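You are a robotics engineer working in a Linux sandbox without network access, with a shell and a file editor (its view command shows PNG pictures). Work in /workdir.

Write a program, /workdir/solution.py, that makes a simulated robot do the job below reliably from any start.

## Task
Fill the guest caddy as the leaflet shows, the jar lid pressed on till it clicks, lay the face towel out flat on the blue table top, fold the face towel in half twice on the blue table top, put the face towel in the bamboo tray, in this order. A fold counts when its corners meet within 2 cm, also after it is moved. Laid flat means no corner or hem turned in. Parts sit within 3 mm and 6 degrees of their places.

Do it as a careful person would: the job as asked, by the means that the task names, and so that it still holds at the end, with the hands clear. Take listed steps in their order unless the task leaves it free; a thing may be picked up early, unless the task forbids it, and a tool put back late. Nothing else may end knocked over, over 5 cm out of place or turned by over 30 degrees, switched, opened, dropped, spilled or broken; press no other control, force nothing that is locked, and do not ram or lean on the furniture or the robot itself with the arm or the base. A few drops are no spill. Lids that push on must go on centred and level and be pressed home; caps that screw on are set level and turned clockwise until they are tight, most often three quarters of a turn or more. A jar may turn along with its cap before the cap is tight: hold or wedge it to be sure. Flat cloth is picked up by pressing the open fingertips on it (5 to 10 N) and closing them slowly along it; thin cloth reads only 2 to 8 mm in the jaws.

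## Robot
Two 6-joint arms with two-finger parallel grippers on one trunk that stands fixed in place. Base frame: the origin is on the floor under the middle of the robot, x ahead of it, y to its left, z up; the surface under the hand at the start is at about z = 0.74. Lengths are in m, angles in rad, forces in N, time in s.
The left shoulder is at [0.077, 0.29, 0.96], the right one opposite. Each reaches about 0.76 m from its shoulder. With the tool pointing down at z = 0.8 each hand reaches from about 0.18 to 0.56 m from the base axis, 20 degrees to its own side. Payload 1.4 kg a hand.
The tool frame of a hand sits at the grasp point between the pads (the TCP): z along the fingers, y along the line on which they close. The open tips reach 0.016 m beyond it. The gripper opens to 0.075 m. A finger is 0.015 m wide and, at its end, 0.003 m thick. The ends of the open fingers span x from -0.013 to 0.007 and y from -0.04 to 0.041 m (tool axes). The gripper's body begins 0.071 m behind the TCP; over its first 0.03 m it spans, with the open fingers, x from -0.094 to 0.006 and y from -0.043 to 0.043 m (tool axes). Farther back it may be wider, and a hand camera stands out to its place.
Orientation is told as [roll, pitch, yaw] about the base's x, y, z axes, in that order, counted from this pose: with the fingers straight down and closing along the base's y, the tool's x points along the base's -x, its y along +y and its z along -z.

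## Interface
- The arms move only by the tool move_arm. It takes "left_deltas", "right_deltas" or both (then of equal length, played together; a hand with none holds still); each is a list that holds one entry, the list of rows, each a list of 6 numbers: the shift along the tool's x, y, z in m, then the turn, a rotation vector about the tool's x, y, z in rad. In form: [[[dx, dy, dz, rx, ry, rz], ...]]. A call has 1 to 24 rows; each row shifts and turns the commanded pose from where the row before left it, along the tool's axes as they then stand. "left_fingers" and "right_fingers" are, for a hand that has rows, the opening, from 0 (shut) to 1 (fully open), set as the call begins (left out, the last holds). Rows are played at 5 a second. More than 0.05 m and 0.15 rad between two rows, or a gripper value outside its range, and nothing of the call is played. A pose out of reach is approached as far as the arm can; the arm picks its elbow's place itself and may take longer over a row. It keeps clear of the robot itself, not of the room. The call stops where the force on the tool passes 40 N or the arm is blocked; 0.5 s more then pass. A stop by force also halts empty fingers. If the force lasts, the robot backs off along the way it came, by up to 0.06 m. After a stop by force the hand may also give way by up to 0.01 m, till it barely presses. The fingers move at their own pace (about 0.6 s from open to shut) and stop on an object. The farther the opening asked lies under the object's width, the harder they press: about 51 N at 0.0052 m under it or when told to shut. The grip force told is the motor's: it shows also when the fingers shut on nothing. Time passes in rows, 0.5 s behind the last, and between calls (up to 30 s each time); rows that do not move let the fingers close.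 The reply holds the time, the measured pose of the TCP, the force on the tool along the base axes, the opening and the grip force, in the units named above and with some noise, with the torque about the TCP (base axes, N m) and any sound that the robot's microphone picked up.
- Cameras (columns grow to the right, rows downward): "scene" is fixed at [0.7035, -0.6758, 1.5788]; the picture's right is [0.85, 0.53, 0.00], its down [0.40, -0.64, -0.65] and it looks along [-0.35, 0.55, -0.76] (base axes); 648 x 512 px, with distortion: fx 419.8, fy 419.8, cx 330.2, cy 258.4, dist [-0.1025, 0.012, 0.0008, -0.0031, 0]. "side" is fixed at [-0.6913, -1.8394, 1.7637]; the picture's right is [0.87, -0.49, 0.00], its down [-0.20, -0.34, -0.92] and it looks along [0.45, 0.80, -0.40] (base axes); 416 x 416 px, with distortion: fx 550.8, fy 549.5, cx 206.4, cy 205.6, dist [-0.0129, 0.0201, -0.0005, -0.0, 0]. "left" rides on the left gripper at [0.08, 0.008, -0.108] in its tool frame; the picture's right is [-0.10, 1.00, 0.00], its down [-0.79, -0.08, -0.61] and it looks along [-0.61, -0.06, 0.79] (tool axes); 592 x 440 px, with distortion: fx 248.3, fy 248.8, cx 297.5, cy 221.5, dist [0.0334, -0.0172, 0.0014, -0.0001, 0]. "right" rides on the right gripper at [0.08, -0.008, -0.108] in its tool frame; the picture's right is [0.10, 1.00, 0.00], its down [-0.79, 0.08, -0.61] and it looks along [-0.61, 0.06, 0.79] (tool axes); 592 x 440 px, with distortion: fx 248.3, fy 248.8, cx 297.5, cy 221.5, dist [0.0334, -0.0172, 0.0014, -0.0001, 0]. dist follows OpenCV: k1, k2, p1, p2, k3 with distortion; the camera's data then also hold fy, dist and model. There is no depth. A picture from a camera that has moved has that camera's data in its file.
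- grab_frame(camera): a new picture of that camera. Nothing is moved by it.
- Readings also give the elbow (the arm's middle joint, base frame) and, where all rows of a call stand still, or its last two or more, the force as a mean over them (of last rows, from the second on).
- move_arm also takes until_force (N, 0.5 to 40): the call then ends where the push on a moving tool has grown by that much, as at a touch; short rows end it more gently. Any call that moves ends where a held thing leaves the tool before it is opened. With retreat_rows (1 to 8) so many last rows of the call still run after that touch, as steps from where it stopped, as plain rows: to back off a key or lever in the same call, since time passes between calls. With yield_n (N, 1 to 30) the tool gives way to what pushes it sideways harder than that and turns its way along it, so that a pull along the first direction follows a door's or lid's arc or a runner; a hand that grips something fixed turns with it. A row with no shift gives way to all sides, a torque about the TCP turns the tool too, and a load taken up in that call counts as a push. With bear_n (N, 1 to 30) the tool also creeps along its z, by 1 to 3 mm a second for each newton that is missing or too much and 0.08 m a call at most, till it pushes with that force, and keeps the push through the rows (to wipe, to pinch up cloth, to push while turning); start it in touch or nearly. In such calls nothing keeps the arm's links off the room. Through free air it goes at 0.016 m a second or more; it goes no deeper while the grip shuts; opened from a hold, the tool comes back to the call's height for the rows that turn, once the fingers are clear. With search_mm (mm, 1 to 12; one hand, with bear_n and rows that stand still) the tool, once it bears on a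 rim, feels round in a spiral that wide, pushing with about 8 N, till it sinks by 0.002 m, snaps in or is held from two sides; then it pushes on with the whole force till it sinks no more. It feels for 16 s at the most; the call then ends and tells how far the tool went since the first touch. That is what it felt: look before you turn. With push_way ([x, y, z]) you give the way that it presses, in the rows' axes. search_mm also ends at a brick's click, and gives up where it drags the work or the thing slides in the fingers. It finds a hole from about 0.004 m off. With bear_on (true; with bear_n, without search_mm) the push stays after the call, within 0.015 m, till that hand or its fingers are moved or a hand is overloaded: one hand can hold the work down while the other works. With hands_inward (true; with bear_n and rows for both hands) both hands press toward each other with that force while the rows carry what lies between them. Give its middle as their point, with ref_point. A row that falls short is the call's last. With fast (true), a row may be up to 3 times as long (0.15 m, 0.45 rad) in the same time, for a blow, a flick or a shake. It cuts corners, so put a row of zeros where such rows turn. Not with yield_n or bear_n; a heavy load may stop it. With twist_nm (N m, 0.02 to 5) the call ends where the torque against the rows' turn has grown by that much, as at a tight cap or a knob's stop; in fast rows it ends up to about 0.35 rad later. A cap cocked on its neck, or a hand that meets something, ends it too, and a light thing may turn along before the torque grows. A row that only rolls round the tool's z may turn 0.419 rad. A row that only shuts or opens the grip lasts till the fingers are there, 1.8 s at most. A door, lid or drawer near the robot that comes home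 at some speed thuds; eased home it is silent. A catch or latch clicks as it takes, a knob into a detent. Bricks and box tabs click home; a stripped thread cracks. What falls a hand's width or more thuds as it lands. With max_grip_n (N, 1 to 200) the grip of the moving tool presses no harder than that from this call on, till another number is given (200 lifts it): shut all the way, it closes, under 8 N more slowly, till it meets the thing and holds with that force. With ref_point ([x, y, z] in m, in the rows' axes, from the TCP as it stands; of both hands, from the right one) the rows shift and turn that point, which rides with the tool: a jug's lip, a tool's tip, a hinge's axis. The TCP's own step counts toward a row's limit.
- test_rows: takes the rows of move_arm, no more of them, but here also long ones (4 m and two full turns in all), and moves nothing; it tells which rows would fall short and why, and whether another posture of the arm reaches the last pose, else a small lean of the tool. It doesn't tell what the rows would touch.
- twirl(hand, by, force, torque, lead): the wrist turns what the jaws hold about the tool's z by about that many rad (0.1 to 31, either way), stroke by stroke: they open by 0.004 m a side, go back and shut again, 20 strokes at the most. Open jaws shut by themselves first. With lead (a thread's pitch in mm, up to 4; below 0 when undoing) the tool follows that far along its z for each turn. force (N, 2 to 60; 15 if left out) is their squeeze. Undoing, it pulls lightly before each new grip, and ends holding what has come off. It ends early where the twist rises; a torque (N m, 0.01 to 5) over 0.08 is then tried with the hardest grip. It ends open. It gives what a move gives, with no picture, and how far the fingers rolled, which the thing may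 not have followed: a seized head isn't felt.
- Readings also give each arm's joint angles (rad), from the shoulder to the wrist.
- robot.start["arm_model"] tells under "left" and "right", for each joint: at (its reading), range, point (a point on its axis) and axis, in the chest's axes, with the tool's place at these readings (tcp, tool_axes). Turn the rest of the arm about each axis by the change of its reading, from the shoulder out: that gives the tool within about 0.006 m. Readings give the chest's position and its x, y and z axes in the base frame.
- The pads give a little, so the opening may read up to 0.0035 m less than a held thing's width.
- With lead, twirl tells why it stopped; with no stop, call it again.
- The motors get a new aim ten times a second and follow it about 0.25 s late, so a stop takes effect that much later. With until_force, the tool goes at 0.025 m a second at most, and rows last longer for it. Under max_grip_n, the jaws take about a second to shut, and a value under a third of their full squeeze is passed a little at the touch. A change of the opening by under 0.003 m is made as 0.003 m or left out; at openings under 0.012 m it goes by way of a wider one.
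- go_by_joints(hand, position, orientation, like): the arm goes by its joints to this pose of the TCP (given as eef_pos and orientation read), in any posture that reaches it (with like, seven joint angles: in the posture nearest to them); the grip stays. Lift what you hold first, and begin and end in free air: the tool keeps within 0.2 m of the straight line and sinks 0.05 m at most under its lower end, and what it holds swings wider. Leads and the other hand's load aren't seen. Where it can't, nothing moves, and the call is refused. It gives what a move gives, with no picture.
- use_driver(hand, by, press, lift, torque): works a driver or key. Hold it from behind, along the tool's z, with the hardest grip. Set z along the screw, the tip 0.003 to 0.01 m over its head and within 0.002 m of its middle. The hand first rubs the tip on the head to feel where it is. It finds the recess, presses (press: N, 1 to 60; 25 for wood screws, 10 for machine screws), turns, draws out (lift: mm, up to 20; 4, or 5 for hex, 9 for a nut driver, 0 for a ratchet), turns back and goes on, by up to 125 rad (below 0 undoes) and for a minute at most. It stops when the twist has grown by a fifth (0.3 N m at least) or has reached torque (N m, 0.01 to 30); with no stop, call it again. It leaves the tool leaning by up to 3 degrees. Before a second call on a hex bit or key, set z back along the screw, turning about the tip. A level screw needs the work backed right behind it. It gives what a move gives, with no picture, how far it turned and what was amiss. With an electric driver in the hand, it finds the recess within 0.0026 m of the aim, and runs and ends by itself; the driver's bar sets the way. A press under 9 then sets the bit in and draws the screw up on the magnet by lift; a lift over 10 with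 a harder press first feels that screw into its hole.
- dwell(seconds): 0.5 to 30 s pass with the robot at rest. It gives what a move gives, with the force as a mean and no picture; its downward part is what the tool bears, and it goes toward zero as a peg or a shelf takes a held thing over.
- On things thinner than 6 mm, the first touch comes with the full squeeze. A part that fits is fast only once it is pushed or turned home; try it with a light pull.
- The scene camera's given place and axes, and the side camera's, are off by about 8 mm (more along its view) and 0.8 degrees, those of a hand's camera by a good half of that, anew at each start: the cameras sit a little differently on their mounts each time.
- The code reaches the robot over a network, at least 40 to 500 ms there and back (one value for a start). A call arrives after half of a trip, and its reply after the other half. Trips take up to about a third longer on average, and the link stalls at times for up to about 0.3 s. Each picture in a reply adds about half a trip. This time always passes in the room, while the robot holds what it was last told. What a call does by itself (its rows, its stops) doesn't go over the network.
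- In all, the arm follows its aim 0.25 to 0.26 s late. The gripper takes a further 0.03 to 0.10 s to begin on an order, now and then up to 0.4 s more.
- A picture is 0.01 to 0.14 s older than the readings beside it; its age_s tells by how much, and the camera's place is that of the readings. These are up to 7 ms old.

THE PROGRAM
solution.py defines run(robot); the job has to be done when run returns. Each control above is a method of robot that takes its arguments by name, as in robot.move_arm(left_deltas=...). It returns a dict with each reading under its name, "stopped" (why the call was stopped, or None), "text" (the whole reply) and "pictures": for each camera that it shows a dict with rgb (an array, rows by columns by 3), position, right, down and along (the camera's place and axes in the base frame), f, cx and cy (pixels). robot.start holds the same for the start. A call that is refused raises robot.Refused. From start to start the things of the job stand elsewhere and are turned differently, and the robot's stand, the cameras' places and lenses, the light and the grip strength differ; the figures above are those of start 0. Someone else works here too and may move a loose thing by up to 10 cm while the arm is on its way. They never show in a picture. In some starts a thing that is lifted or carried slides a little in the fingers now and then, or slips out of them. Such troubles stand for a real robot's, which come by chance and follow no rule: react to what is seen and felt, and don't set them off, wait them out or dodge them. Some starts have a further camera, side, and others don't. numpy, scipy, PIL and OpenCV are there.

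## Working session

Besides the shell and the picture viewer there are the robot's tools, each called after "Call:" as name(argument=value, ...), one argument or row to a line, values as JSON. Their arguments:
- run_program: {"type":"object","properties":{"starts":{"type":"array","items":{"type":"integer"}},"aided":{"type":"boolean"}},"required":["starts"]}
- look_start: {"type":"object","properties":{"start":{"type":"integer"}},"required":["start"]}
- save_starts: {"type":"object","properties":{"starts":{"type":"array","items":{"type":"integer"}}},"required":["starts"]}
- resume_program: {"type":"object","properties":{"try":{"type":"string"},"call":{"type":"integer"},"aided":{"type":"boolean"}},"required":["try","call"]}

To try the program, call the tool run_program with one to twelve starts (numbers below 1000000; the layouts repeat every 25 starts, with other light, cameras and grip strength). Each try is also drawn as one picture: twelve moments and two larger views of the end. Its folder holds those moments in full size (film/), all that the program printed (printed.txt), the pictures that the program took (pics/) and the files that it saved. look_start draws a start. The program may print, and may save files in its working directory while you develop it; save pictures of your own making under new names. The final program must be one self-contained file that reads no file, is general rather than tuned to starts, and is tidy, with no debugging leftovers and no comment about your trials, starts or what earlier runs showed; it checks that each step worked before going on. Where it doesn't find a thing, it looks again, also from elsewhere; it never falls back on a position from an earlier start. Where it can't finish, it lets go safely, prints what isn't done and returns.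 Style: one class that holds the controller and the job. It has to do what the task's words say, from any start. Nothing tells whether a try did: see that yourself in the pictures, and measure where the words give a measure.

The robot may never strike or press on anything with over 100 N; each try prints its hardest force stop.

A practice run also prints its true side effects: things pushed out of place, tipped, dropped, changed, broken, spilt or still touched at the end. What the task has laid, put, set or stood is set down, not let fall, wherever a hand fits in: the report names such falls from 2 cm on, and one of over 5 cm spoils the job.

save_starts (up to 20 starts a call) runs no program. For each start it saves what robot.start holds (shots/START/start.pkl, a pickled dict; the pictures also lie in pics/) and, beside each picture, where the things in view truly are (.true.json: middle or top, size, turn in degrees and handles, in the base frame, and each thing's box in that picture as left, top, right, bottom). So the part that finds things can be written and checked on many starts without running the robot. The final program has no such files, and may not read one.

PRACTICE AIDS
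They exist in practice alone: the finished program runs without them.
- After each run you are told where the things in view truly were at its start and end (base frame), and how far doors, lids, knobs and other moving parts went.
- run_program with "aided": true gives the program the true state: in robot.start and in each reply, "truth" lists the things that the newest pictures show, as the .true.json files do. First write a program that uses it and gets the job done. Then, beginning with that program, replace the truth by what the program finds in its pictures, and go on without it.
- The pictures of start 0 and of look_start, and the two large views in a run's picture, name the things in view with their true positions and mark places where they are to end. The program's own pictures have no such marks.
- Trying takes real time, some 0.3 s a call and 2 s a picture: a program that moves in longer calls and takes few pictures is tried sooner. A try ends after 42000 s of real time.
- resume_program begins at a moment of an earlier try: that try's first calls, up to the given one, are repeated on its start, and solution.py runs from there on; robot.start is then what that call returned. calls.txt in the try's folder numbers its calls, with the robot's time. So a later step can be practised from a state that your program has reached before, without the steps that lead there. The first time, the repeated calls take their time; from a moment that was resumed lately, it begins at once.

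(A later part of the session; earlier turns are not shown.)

Call:
resume_program(
  try="024_start1",
  call=157,
  aided=true,
)

```text
start 1: the program ran to its end; ended at 294 s after 29 calls; force stops 0; side effects: none; picture: runs/029_start1/film.png
truly, at the start (base frame, m): tooth mug middle [0.414, 0.314, 0.782], turned -97.0 degrees; balm jar middle [0.301, 0.327, 0.767], turned -106.0 degrees; soap dish middle [0.385, 0.088, 0.753], turned -152.0 degrees; lotion bottle middle [0.445, 0.168, 0.784], turned -90.0 degrees; guest soap middle [0.39, 0.394, 0.751], turned -112.0 degrees; jar lid middle [0.341, 0.194, 0.747], turned -49.0 degrees; face towel middle [0.511, -0.2, 0.762], its own corners [[0.58, -0.107, 0.743], [0.553, -0.245, 0.743], [0.546, -0.296, 0.744], [0.394, -0.121, 0.749]], 31% lying open; blue table top top [0.63, -0.12, 0.74], turned -90.0 degrees; bamboo tray top [0.455, -0.47, 0.745], turned -90.0 degrees; guest caddy middle [0.53, 0.19, 0.751], turned -90.0 degrees; bamboo tray middle [0.455, -0.47, 0.751], turned -90.0 degrees
truly, at the end (base frame, m): tooth mug middle [0.414, 0.314, 0.782], turned -97.0 degrees; balm jar middle [0.301, 0.327, 0.767], turned -106.0 degrees; soap dish middle [0.385, 0.088, 0.753], turned -152.0 degrees; lotion bottle middle [0.445, 0.168, 0.784], turned -90.0 degrees; guest soap middle [0.39, 0.394, 0.751], turned -112.0 degrees; jar lid middle [0.341, 0.194, 0.747], turned -49.0 degrees; face towel middle [0.425, -0.184, 0.753], its own corners [[0.484, -0.265, 0.772], [0.486, -0.279, 0.743], [0.476, -0.287, 0.745], [0.511, -0.078, 0.743]], 34% lying open; blue table top top [0.63, -0.12, 0.74], turned -90.0 degrees; bamboo tray top [0.455, -0.47, 0.745], turned -90.0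 degrees; bamboo tray middle [0.455, -0.47, 0.751], turned -90.0 degrees; guest caddy middle [0.53, 0.19, 0.751], turned -90.0 degrees
```

```bash
cd /workdir; grep -v 'settle\|grip\|^  ' runs/029_start1/log.txt | cut -c1-200; dev/snaps.sh 029_1 '' 4 300
```

```text
[158 0] half [[491, 2, 749], [488, -294, 743], [477, -298, 743], [485, 0, 744]] open 0.51 near [6, 12, 12, 6] wide 300 [74.9, 19.5] []
[165 273] down {'right': [-2, 0, 4]}
[167 276] pinched [[474, 3, 753], [487, -277, 743], [477, -285, 745], [482, 1, 751]] open 0.46 near [8, 13, 13, 8] wide 288 [74.9, 3.9] [[420, -27, 748]]
[172 280] up [[475, -49, 824], [487, -275, 743], [477, -283, 745], [482, 5, 750]] open 0.45 near [54, 13, 13, 54] wide 288 [74.9, 3.9] []
[174 282] top [[486, -134, 856], [487, -275, 743], [477, -283, 745], [486, -1, 764]] open 0.38 near [133, 13, 13, 133] wide 282 [74.9, 3.5] []
[176 284] over [[489, -201, 810], [487, -275, 743], [477, -283, 745], [512, -76, 743]] open 0.35 near [74, 13, 13, 127] wide 210 [74.9, 3.5] []
[178 286] laid [[486, -234, 775], [487, -276, 743], [476, -283, 745], [510, -79, 743]] open 0.32 near [42, 13, 13, 157] wide 207 [74.9, 3.5] [[416, -233, 766]]
[182 291] free [[484, -265, 772], [486, -279, 743], [476, -287, 745], [511, -78, 743]] open 0.34 near [14, 13, 13, 189] wide 212 [74.9, 34.7] []
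[186 294] end [[484, -265, 772], [486, -279, 743], [476, -287, 745], [511, -78, 743]] open 0.34 near [14, 13, 13, 189] wide 212 [74.9, 74.9] []
```

View /workdir/view/a.png

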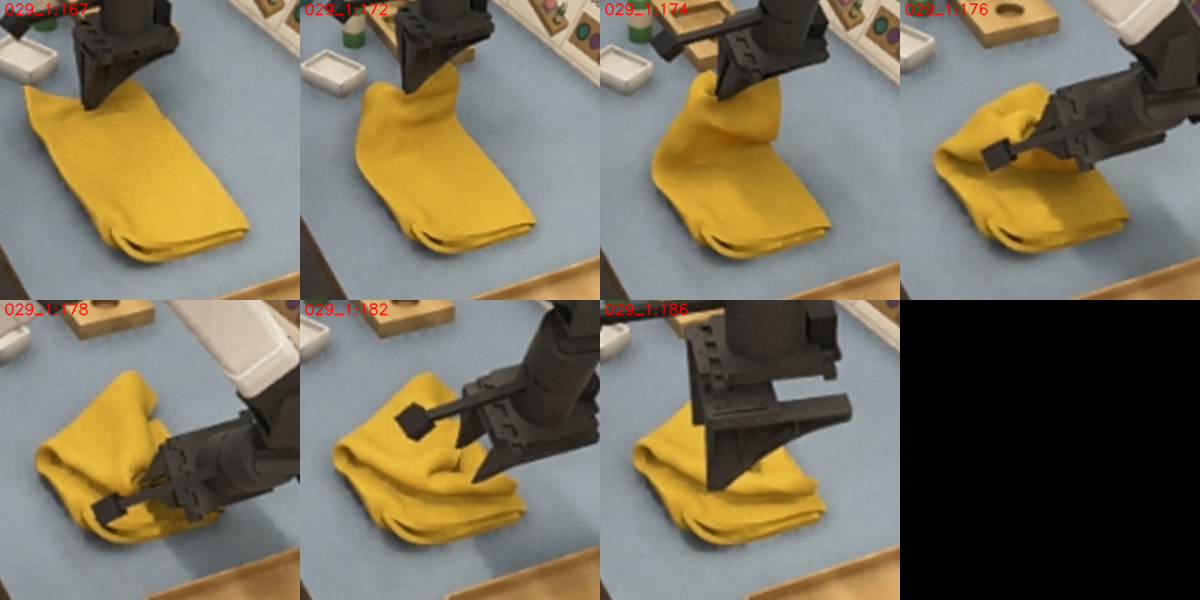

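```bash
cd /workdir; wc -l src/*.py dev/x*.py; cat src/00_head.py src/10_geom.py
```

```text
    26 src/00_head.py
   125 src/10_geom.py
    78 src/20_shapes.py
   287 src/30_vision.py
   183 src/35_cloth.py
   123 src/37_body.py
   201 src/50_core.py
   109 src/55_move.py
   114 src/57_plan.py
    75 src/60_find.py
   132 src/65_parts.py
   288 src/70_towel.py
    69 dev/x1.py
    99 dev/x2.py
    43 dev/x3.py
    24 dev/x4.py
     8 dev/x5.py
     9 dev/x6.py
     9 dev/x7.py
     5 dev/x8.py
    27 dev/x9.py
    30 dev/xc.py
    84 dev/xr.py
    55 dev/xt.py
    49 dev/xw.py
  2252 total
"""Fills the guest caddy, then lays the face towel flat, folds it twice and puts it in the tray.

All poses are in the base frame.  The arms' readings and the cameras' mounts are a few degrees
off, so one Kalman filter learns their errors from the outlines of the caddy and the tray; each
grasp and each insertion is then aimed from a picture taken just before it.
"""
from itertools import permutations, product
from types import SimpleNamespace as Record

import cv2
import numpy as np
from scipy.ndimage import gaussian_filter1d, map_coordinates, maximum_filter1d
from scipy.spatial.distance import cdist
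from scipy.spatial.transform import Rotation

TABLE = 0.74
SAFE = 0.885    # an empty hand with its TCP above this passes over all things
UP = np.array([0.0, 0.0, 1.0])
OPENING = 0.075
HANDS = ("left", "right")
SIDE = {"left": 1.0, "right": -1.0}
OTHER = {"left": "right", "right": "left"}


class Trouble(Exception):
    """A step that cannot be done as things stand."""


# ---------------------------------------------------------------------------- geometry

DOWN = np.diag([-1.0, 1.0, -1.0])


def rot(vector):
    return cv2.Rodrigues(np.array(vector, float))[0]


def rotvec(matrix):
    return Rotation.from_matrix(matrix).as_rotvec()


def yawed(angle):
    return rot([0.0, 0.0, angle])


def tool_axes(yaw=0.0, pitch=0.0, roll=0.0):
    """Axes of a hand that faces the way of yaw and whose fingers lean ahead by pitch."""
    return yawed(yaw) @ rot([0.0, -pitch, 0.0]) @ rot([roll, 0.0, 0.0]) @ DOWN


def heading(vector):
    return float(np.arctan2(vector[1], vector[0]))


def wrap(angle, period=2 * np.pi):
    return (angle + period / 2) % period - period / 2


def norm(vector):
    return np.linalg.norm(vector, axis=-1)


def unit(vector):
    return vector / np.maximum(norm(vector), 1e-12)[..., None]


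def skew(v):
    return np.array([[0.0, -v[2], v[1]], [v[2], 0.0, -v[0]], [-v[1], v[0], 0.0]])


def at(xy, z):
    return np.array([xy[0], xy[1], z], float)


def turned_left(xy):
    return np.stack([-xy[..., 1], xy[..., 0]], -1)


def ring(half_x, half_y, corner, z, count=32):
    """Points round a rectangle with rounded corners; a circle where all three sizes agree."""
    angles = (np.arange(count) + 0.5) * 2 * np.pi / count
    way = np.column_stack([np.cos(angles), np.sin(angles)])
    xy = np.sign(way) * [half_x - corner, half_y - corner] + corner * way
    return np.column_stack([xy, np.full(count, z)])


def circle(radius, z):
    return ring(radius, radius, radius, z)


def resampled(points, step, closed=True):
    """Evenly spread points along a polyline, and its direction at each."""
    ends = np.roll(points, -1, 0) if closed else points[1:]
    starts = points[:len(ends)]
    lengths = norm(ends - starts)
    run = np.concatenate([[0.0], np.cumsum(lengths)])
    where = np.arange(step / 2, run[-1], step)
    i = np.searchsorted(run, where, side="right") - 1
    ways = unit(ends - starts)[i]
    return starts[i] + ways * (where - run[i])[:, None], ways


def chain(model, chest):
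    """The arm's six joints as lines in the base frame."""
    used = [i for i, axis in enumerate(model["axis"]) if any(axis)]
    return Record(
        used=used, zero=np.array(model["at"])[used], limits=np.array(model["range"])[used],
        points=np.array(model["point"])[used] + chest, axes=unit(np.array(model["axis"])[used]),
        tcp=np.array(model["tcp"]) + chest, tool=rot(rotvec(np.array(model["tool_axes"]).T)))


def forward(arm, q):
    """TCP, tool axes, joint points and joint axes at the angles q."""
    turn, shift = np.eye(3), np.zeros(3)
    points, axes = np.empty((6, 3)), np.empty((6, 3))
    for i in range(6):
        points[i], axes[i] = turn @ arm.points[i] + shift, turn @ arm.axes[i]
        turn = turn @ rot(arm.axes[i] * (q[i] - arm.zero[i]))
        shift = points[i] - turn @ arm.points[i]
    return turn @ arm.tcp + shift, turn @ arm.tool, points, axes


def jacobian(tcp, points, axes):
    """Turn and shift of the TCP (six rows) for each joint (six columns)."""
    return np.vstack([axes.T, np.cross(axes, tcp - points).T])


def inverse(arm, p, axes, q, margin=0.0):
    """Joint angles for a pose, starting from q, and by how much they miss it."""
    weight = np.array([0.3, 0.3, 0.3, 1.0, 1.0, 1.0])
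    low, high = arm.limits[:, 0] + margin, arm.limits[:, 1] - margin
    miss = np.inf
    for _ in range(40):
        tcp, tool, points, lines = forward(arm, q)
        error = weight * np.concatenate([cv2.Rodrigues(axes @ tool.T)[0].ravel(), p - tcp])
        before, miss = miss, norm(error)
        if miss < 5e-5 or abs(before - miss) < 1e-3 * miss:
            break
        slope = weight[:, None] * jacobian(tcp, points, lines)
        step = np.linalg.solve(slope.T @ slope + 1e-4 * np.eye(6), slope.T @ error)
        q = np.clip(q + step * min(1.0, 0.5 / np.abs(step).max()), low, high)
    return q, miss


def reach(arm, p, axes, margin=0.0):
    """Like inverse, from the arm's usual posture turned towards the pose."""
    swing = heading(p - arm.points[0]) - heading(arm.tcp - arm.points[0])
    q = arm.zero.copy()
    q[0] += swing * arm.axes[0, 2]
    q[5] = wrap(q[5] + (heading(axes[:, 1]) - heading(arm.tool[:, 1]) - swing) * arm.axes[5, 2])
    return inverse(arm, p, axes, q, margin)
```

```bash
cd /workdir; cat src/50_core.py src/55_move.py
```

```text
# ---------------------------------------------------------------------------- the controller

# What the filter holds.  For each arm: the lasting and the passing errors of its joint readings,
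# the turn and shift of its camera on the mount, and the shift of the whole arm.  Then x, y and
# yaw of the caddy and of the tray.
LASTING = {"left": np.arange(0, 6), "right": np.arange(21, 27)}
PASSING = {"left": np.arange(6, 12), "right": np.arange(27, 33)}
MOUNT = {"left": np.arange(12, 18), "right": np.arange(33, 39)}
SHIFT = {"left": np.arange(18, 21), "right": np.arange(39, 42)}
LANDMARK = {"caddy": np.arange(42, 45), "tray": np.arange(45, 48)}
PASSING_SPREAD = np.array([0.0015, 0.002, 0.002, 0.002, 0.002, 0.003])

STIFFNESS = np.array([80.0, 80.0, 80.0, 40.0, 10.0, 10.0])   # of the joints, N m per rad
LAG = np.array([0.005, 0.012, 0.008, 0.008, 0.006, 0.006])   # of a joint behind its aim, rad

# Where the hands look from at first: x, y, yaw and pitch.
LOOKOUTS = {
    "left": [(0.38, 0.26, 0.0, 0.25), (0.37, 0.42, 1.2, 0.0), (0.36, 0.2, -1.1, 0.0),
             (0.27, 0.44, 0.1, 0.0)],
    "right": [(0.29, -0.36, 0.0, 0.05), (0.39, -0.42, -0.9, 0.0), (0.38, -0.34, 0.9, 0.0),
              (0.39, -0.08, 0.8, 0.25)]}
PITCHES = (0.0, 0.15, 0.3, 0.45, 0.6, 0.7, -0.2, -0.4)


class GuestCaddyJob:
    """The robot's controller, and the job in terms of it."""

    def __init__(self, robot):
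        self.robot, self.reading = robot, robot.start
        chest = np.array(robot.start["chest position"])
        self.arms = {hand: chain(robot.start["arm_model"][hand], chest) for hand in HANDS}
        self.aims = {hand: self.angles(hand) for hand in HANDS}
        self.adrift = set()
        self.last_seen = dict(self.aims)
        self.mean, self.spread = np.zeros(48), np.zeros((48, 48))
        self.cameras, self.table = {}, {}
        for hand in HANDS:
            self.reset(LASTING[hand], [0.02, 0.02, 0.025, 0.05, 0.05, 0.05])
            self.reset(SHIFT[hand], [0.003] * 3)
            # The readings put the TCP within millimetres, so the two errors largely cancel there.
            tcp, _, *joints = forward(self.arms[hand], self.aims[hand])
            tie = np.eye(len(self.mean))
            tie[np.ix_(SHIFT[hand], LASTING[hand])] = -jacobian(tcp, *joints)[3:]
            self.spread = tie @ self.spread @ tie.T
            self.reset(PASSING[hand], PASSING_SPREAD)
            self.reset(MOUNT[hand], [0.008] * 3 + [0.005] * 3)
            view = make_view(robot.start["pictures"][hand])
            p, axes = self.read_pose(hand)
            self.cameras[hand] = ((view.place - p) @ axes, view.axes @ axes)
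            self.table[hand] = np.array([130.0, 145.0, 160.0])
        self.fingers_seen = set()
        self.things = {}
        self.held = {}
        self.table_front = self.leaflet = self.cloth = self.heap = None

    # ------------------------------------------------------------------------ where the arms are

    def read_pose(self, hand):
        turn = Rotation.from_euler("xyz", self.reading[hand + "_orientation"])
        return np.array(self.reading[hand + "_eef_pos"]), turn.as_matrix() @ DOWN

    def angles(self, hand, pose=None):
        """The joint angles that go with a pose as it is read, by default the present one."""
        arm = self.arms[hand]
        near = np.array(self.reading[hand + "_joint angles"])[arm.used]
        return inverse(arm, *(pose or self.read_pose(hand)), near, margin=-0.1)[0]

    def true_arm(self, hand):
        """The chain that turns the angles read into the true pose."""
        arm, shift = self.arms[hand], self.mean[SHIFT[hand]]
        zero = arm.zero - self.mean[LASTING[hand]] - self.mean[PASSING[hand]]
        return Record(**{**vars(arm), "zero": zero, "points": arm.points + shift,
                         "tcp": arm.tcp + shift})

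    def pose(self, hand):
        """The TCP and the tool's axes as they truly are."""
        return forward(self.true_arm(hand), self.angles(hand))[:2]

    def reset(self, entries, spread, mean=0.0):
        self.spread[entries, :] = self.spread[:, entries] = 0.0
        self.spread[entries, entries] = np.square(spread)
        self.mean[entries] = mean

    def learn(self, slope, before, fit):
        """Takes a fit into the filter; before is the covariance that the fit began with."""
        gain = self.spread @ slope.T @ np.linalg.inv(before)
        self.mean += gain @ fit.twist
        self.spread -= gain @ (before - fit.spread) @ gain.T
        self.spread = (self.spread + self.spread.T) / 2
        for name, entries in LANDMARK.items():
            if name in self.things:
                x, y, yaw = self.mean[entries]
                self.things[name] = Record(p=np.array([x, y, TABLE]), axes=yawed(yaw))

    def place_camera(self, view):
        """Gives a hand's view the place that its camera truly had, as far as that is known."""
        view.tcp, view.tool, *view.joints = forward(self.true_arm(view.hand), view.angles)
        (place, axes), mount = self.cameras[view.hand], self.mean[MOUNT[view.hand]]
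        view.place = view.tcp + view.tool @ (place + mount[3:])
        view.axes = axes @ rot(mount[:3]).T @ view.tool.T

    def view_slope(self, view, p, rides=False):
        """How the filter's entries turn and shift a thing at p in the view."""
        slope, hand = np.zeros((6, len(self.mean))), view.hand
        slope[:3, MOUNT[hand][:3]] = slope[3:, MOUNT[hand][3:]] = -view.tool
        slope[3:, MOUNT[hand][:3]] = skew(p - view.place) @ view.tool
        if not rides:
            slope[:, LASTING[hand]] = slope[:, PASSING[hand]] = -jacobian(p, *view.joints)
            slope[3:, SHIFT[hand]] = -np.eye(3)
        return slope

    # ------------------------------------------------------------------------ looking

    def picture(self, hand):
        """A picture from a hand; the best of a few where they come overexposed."""
        views = []
        while len(views) < 4 and all(glare(view) > 0.12 for view in views):
            views.append(make_view(self.robot.grab_frame(camera=hand)["pictures"][hand]))
        return min(views, key=glare)

    def look(self, hand):
        """A new picture from a hand, with all that it tells of the arm's errors taken in."""
        view = self.picture(hand)
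        place, axes = self.cameras[hand]
        tool = view.axes.T @ axes
        view.hand, view.angles = hand, self.angles(hand, (view.place - tool @ place, tool))
        kept = np.exp(-np.abs(view.angles - self.last_seen[hand]).max() / 0.3)
        entries = PASSING[hand]
        self.mean[entries] *= kept
        self.spread[entries, :] *= kept
        self.spread[:, entries] *= kept
        self.spread[entries, entries] += (1.05 - kept ** 2) * PASSING_SPREAD ** 2
        self.last_seen[hand] = view.angles
        self.place_camera(view)
        colour = table_colour(view)
        self.table[hand] = self.table[hand] if colour is None else colour
        balance(view, self.table[hand])
        if hand not in self.fingers_seen and self.reading[hand + "_opening"] > 0.074:
            self.see_fingers(view)
        view.own = hand_mask(view, self.reading[hand + "_opening"])
        view.landmarks = [name for name in LANDMARK if self.see_landmark(view, name)]
        return view

    def see_fingers(self, view):
        slope = self.view_slope(view, view.tcp, rides=True)
        before = slope @ self.spread @ slope.T + np.diag([0.004] * 3 + [0.0005] * 3) ** 2
        fit = fit_fingers(view, view.tcp, view.tool, before)
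        if fit.share > 0.8:
            self.learn(slope, before, fit)
            self.place_camera(view)
            self.fingers_seen.add(view.hand)

    def covered(self, view, *but):
        """Mask of what hides other things in the view: the robot and the parts."""
        things = [(name, thing.p, thing.axes) for name, thing in self.things.items()
                  if name in SEATS and name not in but and name not in self.held]
        for name, grip in self.held.items():
            if name not in but and grip.hand == view.hand:
                things.append((name, view.tcp + view.tool @ grip.p, view.tool @ grip.axes))
        return hidden_by(view, things)

    def see_landmark(self, view, name):
        """Fits the caddy or the tray where it is known to be; failing that, wherever it shows."""
        hidden, entries = self.covered(view), LANDMARK[name]
        mask = colour_mask(view, SHAPES[name].colours)
        if name in self.things:
            thing = self.things[name]
            if overlap(view, name, mask, hidden, thing.p, thing.axes)[1] < 0.3:
                return False
            self.spread[entries, entries] += np.square([0.0002, 0.0002, 0.001])
            found = locate(view, name, [self.mean[entries]], hidden)
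            if found and self.fit_landmark(view, name, hidden, found):
                return True
        found = locate(view, name, blob_seeds(view, name, hidden, on_table), hidden)
        if found is None or found.score < 0.45:
            return False
        saved = self.mean.copy(), self.spread.copy(), dict(self.things)
        yaw = wrap(heading(found.axes[:, 0]), min(SHAPES[name].period, np.pi))
        for half_turn in (0.0, np.pi)[:1 + (name == "caddy")]:
            found.axes = yawed(yaw + half_turn)
            self.reset(entries, [0.1, 0.1, 0.3], [*found.p[:2], yaw + half_turn])
            self.things[name] = found
            if self.fit_landmark(view, name, hidden, found, least=130):
                return True
        self.mean, self.spread, self.things = saved
        return False

    def fit_landmark(self, view, name, hidden, start, least=50):
        thing = self.things[name]
        slope = self.view_slope(view, thing.p)
        slope[[3, 4, 2], LANDMARK[name]] = 1.0
        before = slope @ self.spread @ slope.T + np.diag([0.001] * 3 + [0.0002] * 3) ** 2
        fit = fit_thing(view, name, thing.p, thing.axes, before, hidden, start)
        surprise = fit.twist @ np.linalg.solve(before, fit.twist)
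        if fit.share < 0.6 or fit.count < least or surprise > 60:
            return False
        self.learn(slope, before, fit)
        self.place_camera(view)
        return True

    # ------------------------------------------------------------------------ moving

    def play(self, aims, fingers=None, **options):
        """Takes the hands' aims through lists of joint angles, one row each; tells of a stop."""
        aims = {hand: np.array([self.aims[hand], *angles]) for hand, angles in aims.items()}
        while True:
            rows = {hand: self.rows(hand, angles) for hand, angles in aims.items()}
            long = np.any([(norm(r[:, :3]) > 0.048) | (norm(r[:, 3:]) > 0.145)
                           for r in rows.values()], 0)
            if not long.any():
                break
            i = np.flatnonzero(long)
            aims = {hand: np.insert(q, i + 1, (q[i] + q[i + 1]) / 2, 0) for hand, q in aims.items()}
        for hand, opening in (fingers or {}).items():
            options[hand + "_fingers"] = float(np.clip(opening / OPENING, 0.0, 1.0))
        for first in range(0, len(long), 24):
            for hand in aims:
                options[hand + "_deltas"] = [rows[hand][first:first + 24].tolist()]
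            self.reading = self.robot.move_arm(**options)
            stop = self.reading["stopped"] or next(
                (key for key in self.reading if "out of reach" in key), None)
            for hand in aims:
                self.aims[hand] = aims[hand][:first + 25][-1]
                if stop or "bear_n" in options:
                    self.aims[hand] = self.angles(hand)
                    self.adrift.add(hand)
            if stop:
                break
        return stop

    def rows(self, hand, angles):
        poses = [forward(self.arms[hand], q)[:2] for q in angles]
        return np.array([[*(p2 - p1) @ axes1, *rotvec(axes1.T @ axes2)]
                         for (p1, axes1), (p2, axes2) in zip(poses, poses[1:])])

    def force(self, hand):
        return np.array(self.reading.get(hand + "_mean force", self.reading[hand + "_wrist_force"]))

    def route(self, hand, poses, counts):
        """Joint angles along even arcs round the shoulder through true poses, in so many steps."""
        arm, angles = self.true_arm(hand), [self.angles(hand)]
        for (p, axes), count in zip(poses, counts):
            begin, (end, miss) = angles[-1], reach(arm, p, axes, 0.02)
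            if miss > 0.004:
                raise Trouble(f"the {hand} hand cannot reach {np.round(p, 3)}")
            here, there = (forward(arm, q)[0] - arm.points[0] for q in (begin, end))
            swing = wrap(heading(there) - heading(here))
            for share in np.arange(1, count + 1) / count:
                q = begin + share * (end - begin)
                offset = yawed(share * swing) @ (here + share * (there @ yawed(swing) - here))
                angles.append(inverse(arm, arm.points[0] + offset, forward(arm, q)[1], q, 0.02)[0])
        return np.array(angles)

    def routes(self, paths, step):
        """Routes of equal length for hands that move together."""
        counts = []
        for hand, poses in paths.items():
            stops = [self.pose(hand), *poses]
            counts.append([max(1.0, norm(p2 - p1) / step, norm(rotvec(axes2 @ axes1.T)) / 0.12)
                           for (p1, axes1), (p2, axes2) in zip(stops, stops[1:])])
        counts = np.ceil(np.max(counts, 0) - 1e-3).astype(int)
        return {hand: self.route(hand, poses, counts) for hand, poses in paths.items()}

    def move(self, paths, step=0.035, press=0.0, rest=0, **options):
        """Moves hands through their lists of true poses, ahead of the joints' friction.

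        With press they then push down with that force; rest adds rows that stand still.
        """
        routes, aims = self.routes(paths, step), {}
        for hand, angles in routes.items():
            lag, aims[hand] = np.clip(self.aims[hand] - angles[0], -LAG, LAG), []
            for before, q in zip(angles, angles[1:]):
                lag = np.clip(lag + 4 * (q - before), -LAG, LAG)
                aims[hand].append(q + lag)
            if press:
                push = self.give(hand, angles[-1], -press * UP)
                aims[hand] += [aims[hand][-1] + push * share for share in (0.34, 0.67, 1.0)]
            aims[hand] += aims[hand][-1:] * rest
        stop = self.play(aims, **options)
        if not stop and not press and "bear_n" not in options:
            # After a stop the robot's aim is only roughly known; a free move shows where it is.
            for hand in self.adrift & set(paths):
                self.aims[hand] = self.aims[hand] + self.angles(hand) - routes[hand][-1]
            self.adrift -= set(paths)
        return stop

    def give(self, hand, q, force):
        """How far the aim has to lie beyond the joints for the tool to push with a force."""
        tcp, _, *joints = forward(self.arms[hand], q)
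        return force @ jacobian(tcp, *joints)[3:] / STIFFNESS

    def settle(self, hand, pose, within=0.001, tries=3):
        """Nudges a free hand till its readings put it at the pose."""
        for _ in range(tries):
            p, axes = self.pose(hand)
            if norm((pose[0] - p) * [1, 1, 0.5]) < within and norm(rotvec(pose[1] @ axes.T)) < 0.02:
                break
            q = self.angles(hand)
            wanted = inverse(self.true_arm(hand), *pose, q)[0]
            self.play({hand: [self.aims[hand] + wanted - q]})

    def go(self, hand, *poses, opening=None, **options):
        fingers = None if opening is None else {hand: opening}
        return self.move({hand: poses}, fingers=fingers, **options)

    def grip(self, openings, rows=3, **options):
        """Opens or shuts fingers while the hands stand still."""
        return self.play({hand: [self.aims[hand]] * rows for hand in openings}, openings, **options)
```

```bash
cd /workdir; cat src/70_towel.py
```

```text
    # ------------------------------------------------------------------------ handling cloth

    def see_towel(self, points=None):
        """The towel's whole outline, from as many places as that takes."""
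        points = self.cloth.points[::20] if points is None else points
        views, cloth = [], None
        for hand in ("right", "left") * 3:
            wider = points + 0.02 * unit(points - points.mean(0))
            self.park(OTHER[hand])
            self.travel({hand: self.vantage(hand, np.insert(wider, 2, TABLE, 1))}, OPENING)
            views.append(self.look(hand))
            cloth = cloth_outline(views)
            if cloth is None:
                points = self.towel_place()
            elif cloth.seen.mean() < 0.985:
                points = cloth.points[~cloth.seen][::5]
            elif len(views) < 2:
                points = cloth.points[::20]
            else:
                break
        if cloth is None:
            raise Trouble("cannot find the towel")
        self.cloth = cloth
        return cloth

    def towel_place(self):
        """Corners of the freest square for the flat towel: near left, near right, far right and
        far left."""
        solids, best = self.solids(), (-np.inf, None)
        columns = [Record(**{**vars(box), "half": box.half + 0.1 * UP}) for box in solids]
        square = TOWEL / 2 * np.array([[-1, 1], [-1, -1], [1, -1], [1, 1]])
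        sheet = block(square[1:3, 0] + [0.0, DRAG / 2], square[2:, 1], (0.0, 0.0), 0.02)
        shoulders = np.array([self.arms[hand].points[0, :2] for hand in HANDS + HANDS[::-1]])
        front = max(self.table_front + 0.01, STAND.half[0] + 0.03)
        wanted = [0.025 if box is self.leaflet else 0.02 + 1.3 * box.half[2] for box in solids]
        for x, y, yaw in product(front + np.arange(0.15, 0.21, 0.005), np.arange(-0.3, 0.15, 0.007),
                                 (0.0, -0.1, 0.1, -0.2)):
            corners = square @ yawed(yaw)[:2, :2].T + [x, y]
            far = norm(corners - shoulders).max()
            value = min(corners[:, 0].min() - front, 0.022) - 0.4 * max(far - 0.62, 0.0) \
                - 0.01 * far - 0.04 * abs(yaw)
            if value > best[0]:
                room = gaps(sheet @ yawed(yaw).T + [x, y, CLOTH], columns)
                value -= (0.4 * np.maximum(wanted - room, 0) + 2 * np.maximum(0.008 - room, 0)).sum()
                best = max(best, (value, corners), key=lambda option: option[0])
        return best[1]

    def spot(self, hand, corner, tip, yaw, opening=PINCH):
        """The fingers' ends at a place by a corner, the hand as upright as it can be; or None."""
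        facing = self.bearing(hand, tip)
        yaw = facing + wrap(yaw - facing)
        for pitch in sorted(PITCHES, key=abs):
            if self.room(hand, tip_at(tip, tip[2], tool_axes(yaw, pitch)), opening, 0.04,
                         self.solids()) > 0.006:
                return Record(corner=Record(**vars(corner)), tip=tip, yaw=yaw, pitch=pitch,
                              cost=abs(pitch) + 0.1 * abs(yaw - facing))
        return None

    def take_spot(self, hand, corner, twist):
        inset = INSET + 0.005 * np.cos(2 * twist)
        return self.spot(hand, corner, at(corner.xy + inset * corner.inward, CLOTH),
                         heading(corner.inward) + SIDE[hand] * twist)

    def put_spot(self, hand, corner, twist):
        """Where a hand that took a corner with this twist has it just above its place."""
        yaw = heading(corner.inward) + SIDE[hand] * twist
        shutting = yawed(yaw)[:2, 1]
        bite = 1.4 * BITE * (shutting @ corner.inward) * shutting
        return self.spot(hand, corner, at(corner.xy + (INSET + 0.003) * corner.inward + bite,
                                          TABLE + 0.015), yaw, 0.025)

    def pair(self, options):
        """The cheapest of each hand's options that keep the arms apart on their way; or None."""
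        shares = np.linspace(0.0, 1.0, 4)
        for plan in sorted((dict(zip(options, choice)) for choice in product(*options.values())),
                           key=plan_cost):
            takes, puts = ([getattr(plan[hand], end) for hand in HANDS] for end in ("take", "put"))
            lines = swung([spot.tip for spot in takes], [spot.tip for spot in puts], shares)
            if all(self.apart({hand: tip_at(line[i], CLOTH, tool_axes(*attitude(take, put, share)))
                               for hand, line, take, put in zip(HANDS, lines, takes, puts)},
                              PINCH) > 0.004 for i, share in enumerate(shares)):
                return plan
        return None

    def sight(self, spots):
        """Looks at the spots' corners from just above, and moves the spots along with them."""
        for _ in range(2):
            self.travel({hand: self.aloft(
                hand, [at(spot.corner.xy + INSET * spot.corner.inward, CLOTH + 0.05)],
                [(spot.yaw, spot.pitch)])[0] for hand, spot in spots.items()}, PINCH)
            shifts = []
            for hand, spot in spots.items():
                shifts.append(near_corner(self.look(hand), spot.corner) - spot.corner.xy)
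                spot.tip, spot.corner.xy = spot.tip + at(shifts[-1], 0.0), spot.corner.xy + shifts[-1]
            if norm(np.array(shifts)).max() < 0.015:
                break

    def pinch(self, spots):
        """Presses the open fingers on the cloth and shuts them; after a miss, farther in."""
        for _ in range(3):
            self.sight(spots)
            poses = {hand: tip_at(spot.tip, CLOTH, tool_axes(spot.yaw, spot.pitch))
                     for hand, spot in spots.items()}
            self.move({hand: [raised(pose, 0.04)] for hand, pose in poses.items()}, step=0.02)
            stop = self.move({hand: [pose] for hand, pose in poses.items()}, step=0.01, press=6.0,
                             rest=1)
            if stop:
                raise Trouble(stop)
            self.grip(dict.fromkeys(spots, 0.0), max_grip_n=50.0)
            self.move({hand: [raised(pose, 0.015)] for hand, pose in poses.items()}, step=0.01)
            spots = {hand: spot for hand, spot in spots.items() if not self.holds_cloth(hand)}
            if not spots:
                return
            self.withdraw(spots)
            for spot in spots.values():
                spot.tip = spot.tip + at(0.005 * spot.corner.inward, 0.0)
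        raise Trouble("missed the towel")

    def holds_cloth(self, hand):
        return 0.0017 < self.reading[hand + "_opening"] < 0.02

    def aloft(self, hand, tips, attitudes):
        """Poses with the fingers' ends at the tips, leaning where the arm needs it."""
        def pose(i, lean):
            across = turned_left(unit(tips[i][:2] - self.arms[hand].points[0, :2]))
            return tip_at(tips[i], tips[i][2], rot(-lean * at(across, 0.0)) @ tool_axes(*attitudes[i]))

        def least_lean(i):
            leans = sorted(np.arange(-0.6, 1.5, 0.1), key=abs)
            for solids in (self.solids(), []):
                for lean in leans:
                    if self.room(hand, pose(i, lean), 0.01, 0.0, solids) > 0.005:
                        return lean
            return 0.0

        leans = np.array([least_lean(i) for i in range(len(tips))])
        slope = 0.1 * np.abs(np.arange(len(tips))[:, None] - np.arange(len(tips)))
        leans = np.maximum((leans - slope).max(1), 0.0) + np.minimum((leans + slope).min(1), 0.0)
        return [pose(i, lean) for i, lean in enumerate(leans)]

    def carry(self, lines, firsts, lasts, step=0.02, **options):
        """Takes the fingers' ends along lines of as many points, in step with each other, while
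        each hand turns from the attitude of one spot to that of another."""
        lines = {hand: np.array([self.tip(hand), *line]) for hand, line in lines.items()}
        run = np.cumsum([0.0, *np.max([norm(np.diff(line, axis=0)) for line in lines.values()], 0)])
        where = np.linspace(0.0, run[-1], int(run[-1] / step) + 2)[1:]
        stop = self.move({hand: self.aloft(
            hand, np.column_stack([np.interp(where, run, values) for values in line.T]),
            [attitude(firsts[hand], lasts[hand], share) for share in where / run[-1]])
            for hand, line in lines.items()}, step=0.07, **options)
        if stop:
            raise Trouble(stop)

    def tip(self, hand):
        p, axes = self.pose(hand)
        return p + axes @ TIP

    def let_slip(self, spots, sweep=0.018):
        """Opens the fingers a little and draws them off over the cloth's edge."""
        lines = {}
        for hand, spot in spots.items():
            shutting = yawed(spot.yaw)[:, 1]
            outward = -1.4 * sweep * shutting * (shutting[:2] @ spot.corner.inward)
            lines[hand] = [spot.tip + 0.45 * outward + 0.001 * UP, spot.tip + outward + 0.01 * UP,
                           spot.tip + outward + 0.05 * UP]
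        self.grip(dict.fromkeys(spots, 0.03), rows=1)
        self.carry(lines, spots, spots, 0.007)

    def draw_out(self, tops, puts, ahead, lengths, drag, step=0.02):
        """Lowers cloth that hangs by these lengths till it touches, and lays it back to the puts."""
        def line(put, length):
            steps = [(length + drag, length + 0.03), (length + drag, length - 0.005),
                     (length - 0.025, length - 0.04), (0.05, 0.04), (0.02, 0.02), (0.0, 0.015)]
            return [put.tip + at(far * ahead, height - 0.015) for far, height in steps]

        self.carry({hand: line(put, lengths[hand]) for hand, put in puts.items()}, tops, puts, step)
        self.let_slip(puts)

    def withdraw(self, hands):
        """Opens the fingers and lifts the hands clear of the cloth."""
        self.grip(dict.fromkeys(hands, PINCH), rows=2)
        self.move({hand: [self.lifted(hand, self.pose(hand), 0.84)] for hand in hands}, step=0.02)

    # ------------------------------------------------------------------------ the towel's steps

    def plan_lay(self, hem, square):
        """How the hands take a hem and lay it along the near side of the square; or None."""
        plans = []
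        for flip in (1, -1):
            options = {hand: [] for hand in HANDS}
            for hand, end, goal in zip(HANDS, hem.ends[::flip], corners_of(square)):
                for twist, cost in TWISTS.items():
                    take = self.take_spot(hand, end, twist)
                    put = take and self.put_spot(hand, goal, twist)
                    if put:
                        options[hand].append(Record(
                            take=take, put=put, cost=cost + take.cost + put.cost + 0.3 * (flip < 0)))
            plans.append(self.pair(options))
        return min(filter(None, plans), key=plan_cost, default=None)

    def best_lay(self, cloth, square):
        best = (np.inf, None)
        for hem in hems(cloth)[:8]:
            plan = hem.doubt < best[0] - 0.3 and self.plan_lay(hem, square)
            if plan and hem.doubt + 0.4 * plan_cost(plan) < best[0]:
                best = hem.doubt + 0.4 * plan_cost(plan), plan
        return best[1]

    def lay(self, plan, square, drag=DRAG):
        """Lifts the towel by a hem till it hangs, and draws it out on the table towards the robot."""
        takes, puts = ({hand: getattr(plan[hand], end) for hand in HANDS} for end in ("take", "put"))
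        ahead = unit(square[3] - square[0])
        lengths = {hand: (square[3] - puts[hand].tip[:2]) @ ahead for hand in HANDS}

        def over(hand, far, height):
            return at(puts[hand].tip[:2] + far * ahead, TABLE + height)

        self.pinch(takes)
        lines = swung([self.tip(hand) for hand in HANDS], [over(hand, 0.12, 0.0) for hand in HANDS],
                      (0.0, 0.3, 0.65, 1.0))
        tops = {hand: Record(yaw=(self.bearing(hand, over(hand, 0.3, 0.0)) + 2 * puts[hand].yaw) / 3,
                             pitch=0.0) for hand in HANDS}
        self.carry({hand: [*map(at, line, TABLE + np.array([0.06, 0.11, 0.15, 0.19])),
                           over(hand, 0.2, 0.33), over(hand, lengths[hand] + drag, 0.32)]
                    for hand, line in zip(HANDS, lines)}, takes, tops, 0.025, rest=3)
        self.draw_out(tops, puts, ahead, lengths, drag)

    def fold(self, takes, puts, height, sweep=0.01):
        """Takes an edge over to the opposite one, which is sighted just before they meet."""
        self.pinch(takes)
        self.carry({hand: arc(self.tip(hand), put.tip + 0.015 * (UP + unit(self.tip(hand) - put.tip)),
                              height)[1:] for hand, put in puts.items()}, takes, puts, 0.018)
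        for hand, put in puts.items():
            put.tip = put.tip + at(near_corner(self.look(hand), put.corner) - put.corner.xy, 0.0)
        self.carry({hand: [put.tip] for hand, put in puts.items()}, puts, puts, 0.008)
        self.let_slip(puts, sweep)

    def fold_away(self, square, short=0.03, sweep=0.01):
        """The first fold: both hands take the near hem to the far one."""
        corners, takes, puts = corners_of(square), {}, {}
        for hand, near, far in zip(HANDS, corners[:2], corners[:1:-1]):
            takes[hand] = next(filter(None, (self.take_spot(hand, near, twist)
                                             for twist in (-0.8, -0.6, -0.4, -0.2, 0.8))), None)
            if takes[hand] is None:
                raise Trouble("no way to take the towel's near corners")
            ahead, facing = unit(far.xy - near.xy), self.bearing(hand, far.xy)
            yaw = heading(ahead) - SIDE[hand] * np.pi / 2
            puts[hand] = Record(corner=far, yaw=np.clip(yaw, facing - 1.8, facing + 1.8), pitch=0.0,
                                tip=at(far.xy + INSET * far.inward - short * ahead, TABLE + 0.02))
        self.fold(takes, puts, 0.1, sweep)

    def edge_spot(self, corner, along, far):
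        """Where the right hand shuts across the edge that leads this way from a corner."""
        across = unit(corner.inward - (corner.inward @ along) * along)
        tip = at(corner.xy + far * along + 0.012 * across, CLOTH)
        spots = [self.spot("right", corner, tip, heading(-along) + turn)
                 for turn in (0.0, 0.2, -0.2, 0.4, -0.4, np.pi)]
        if not any(spots):
            raise Trouble("no way to take the towel's edge")
        return next(filter(None, spots))

    def fold_across(self, half, far=0.06):
        """The second fold: the right hand takes the left side to the right one."""
        corners = corners_of(half)
        take = self.edge_spot(corners[3], unit(half[0] - half[3]), far)
        along, across = unit(half[1] - half[2]), unit(half[3] - half[2])
        put = Record(corner=corners[2], yaw=heading(-along), pitch=0.0,
                     tip=at(half[2] + far * along + (0.012 + BITE) * across, TABLE + 0.028))
        self.park("left")
        self.fold({"right": take}, {"right": put}, 0.115)

    def move_to_tray(self, quarter, far=0.06):
        """Lifts the folded towel by its open side and draws it out in the tray."""
        along, tray = unit(quarter[1] - quarter[2]), self.things["tray"]
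        take = self.edge_spot(corners_of(quarter)[2], along, far)
        axes = yawed(wrap(heading(tray.axes[:, 0]), np.pi / 2))[:2, :2]
        corner = Record(xy=tray.p[:2] + axes @ [0.075, -0.075], inward=axes @ [-0.7, 0.7])
        put = Record(corner=corner, yaw=take.yaw + wrap(heading(axes[:, 0]) - heading(-along)),
                     pitch=0.0, tip=at(corner.xy + axes @ [-far, 0.012 + BITE], TABLE + 0.03))
        self.park("left")
        self.pinch({"right": take})
        tip, length = self.tip("right"), 0.125
        self.carry({"right": [at(tip[:2] + 0.05 * axes[:, 1], TABLE + 0.1),
                              at(tip[:2] + 0.08 * axes[:, 1], TABLE + 0.19),
                              at(put.tip[:2] + length * axes[:, 1], TABLE + 0.19)]},
                   {"right": take}, {"right": put}, 0.02, rest=3)
        self.draw_out({"right": put}, {"right": put}, axes[:, 1], {"right": length}, 0.005, 0.015)
```

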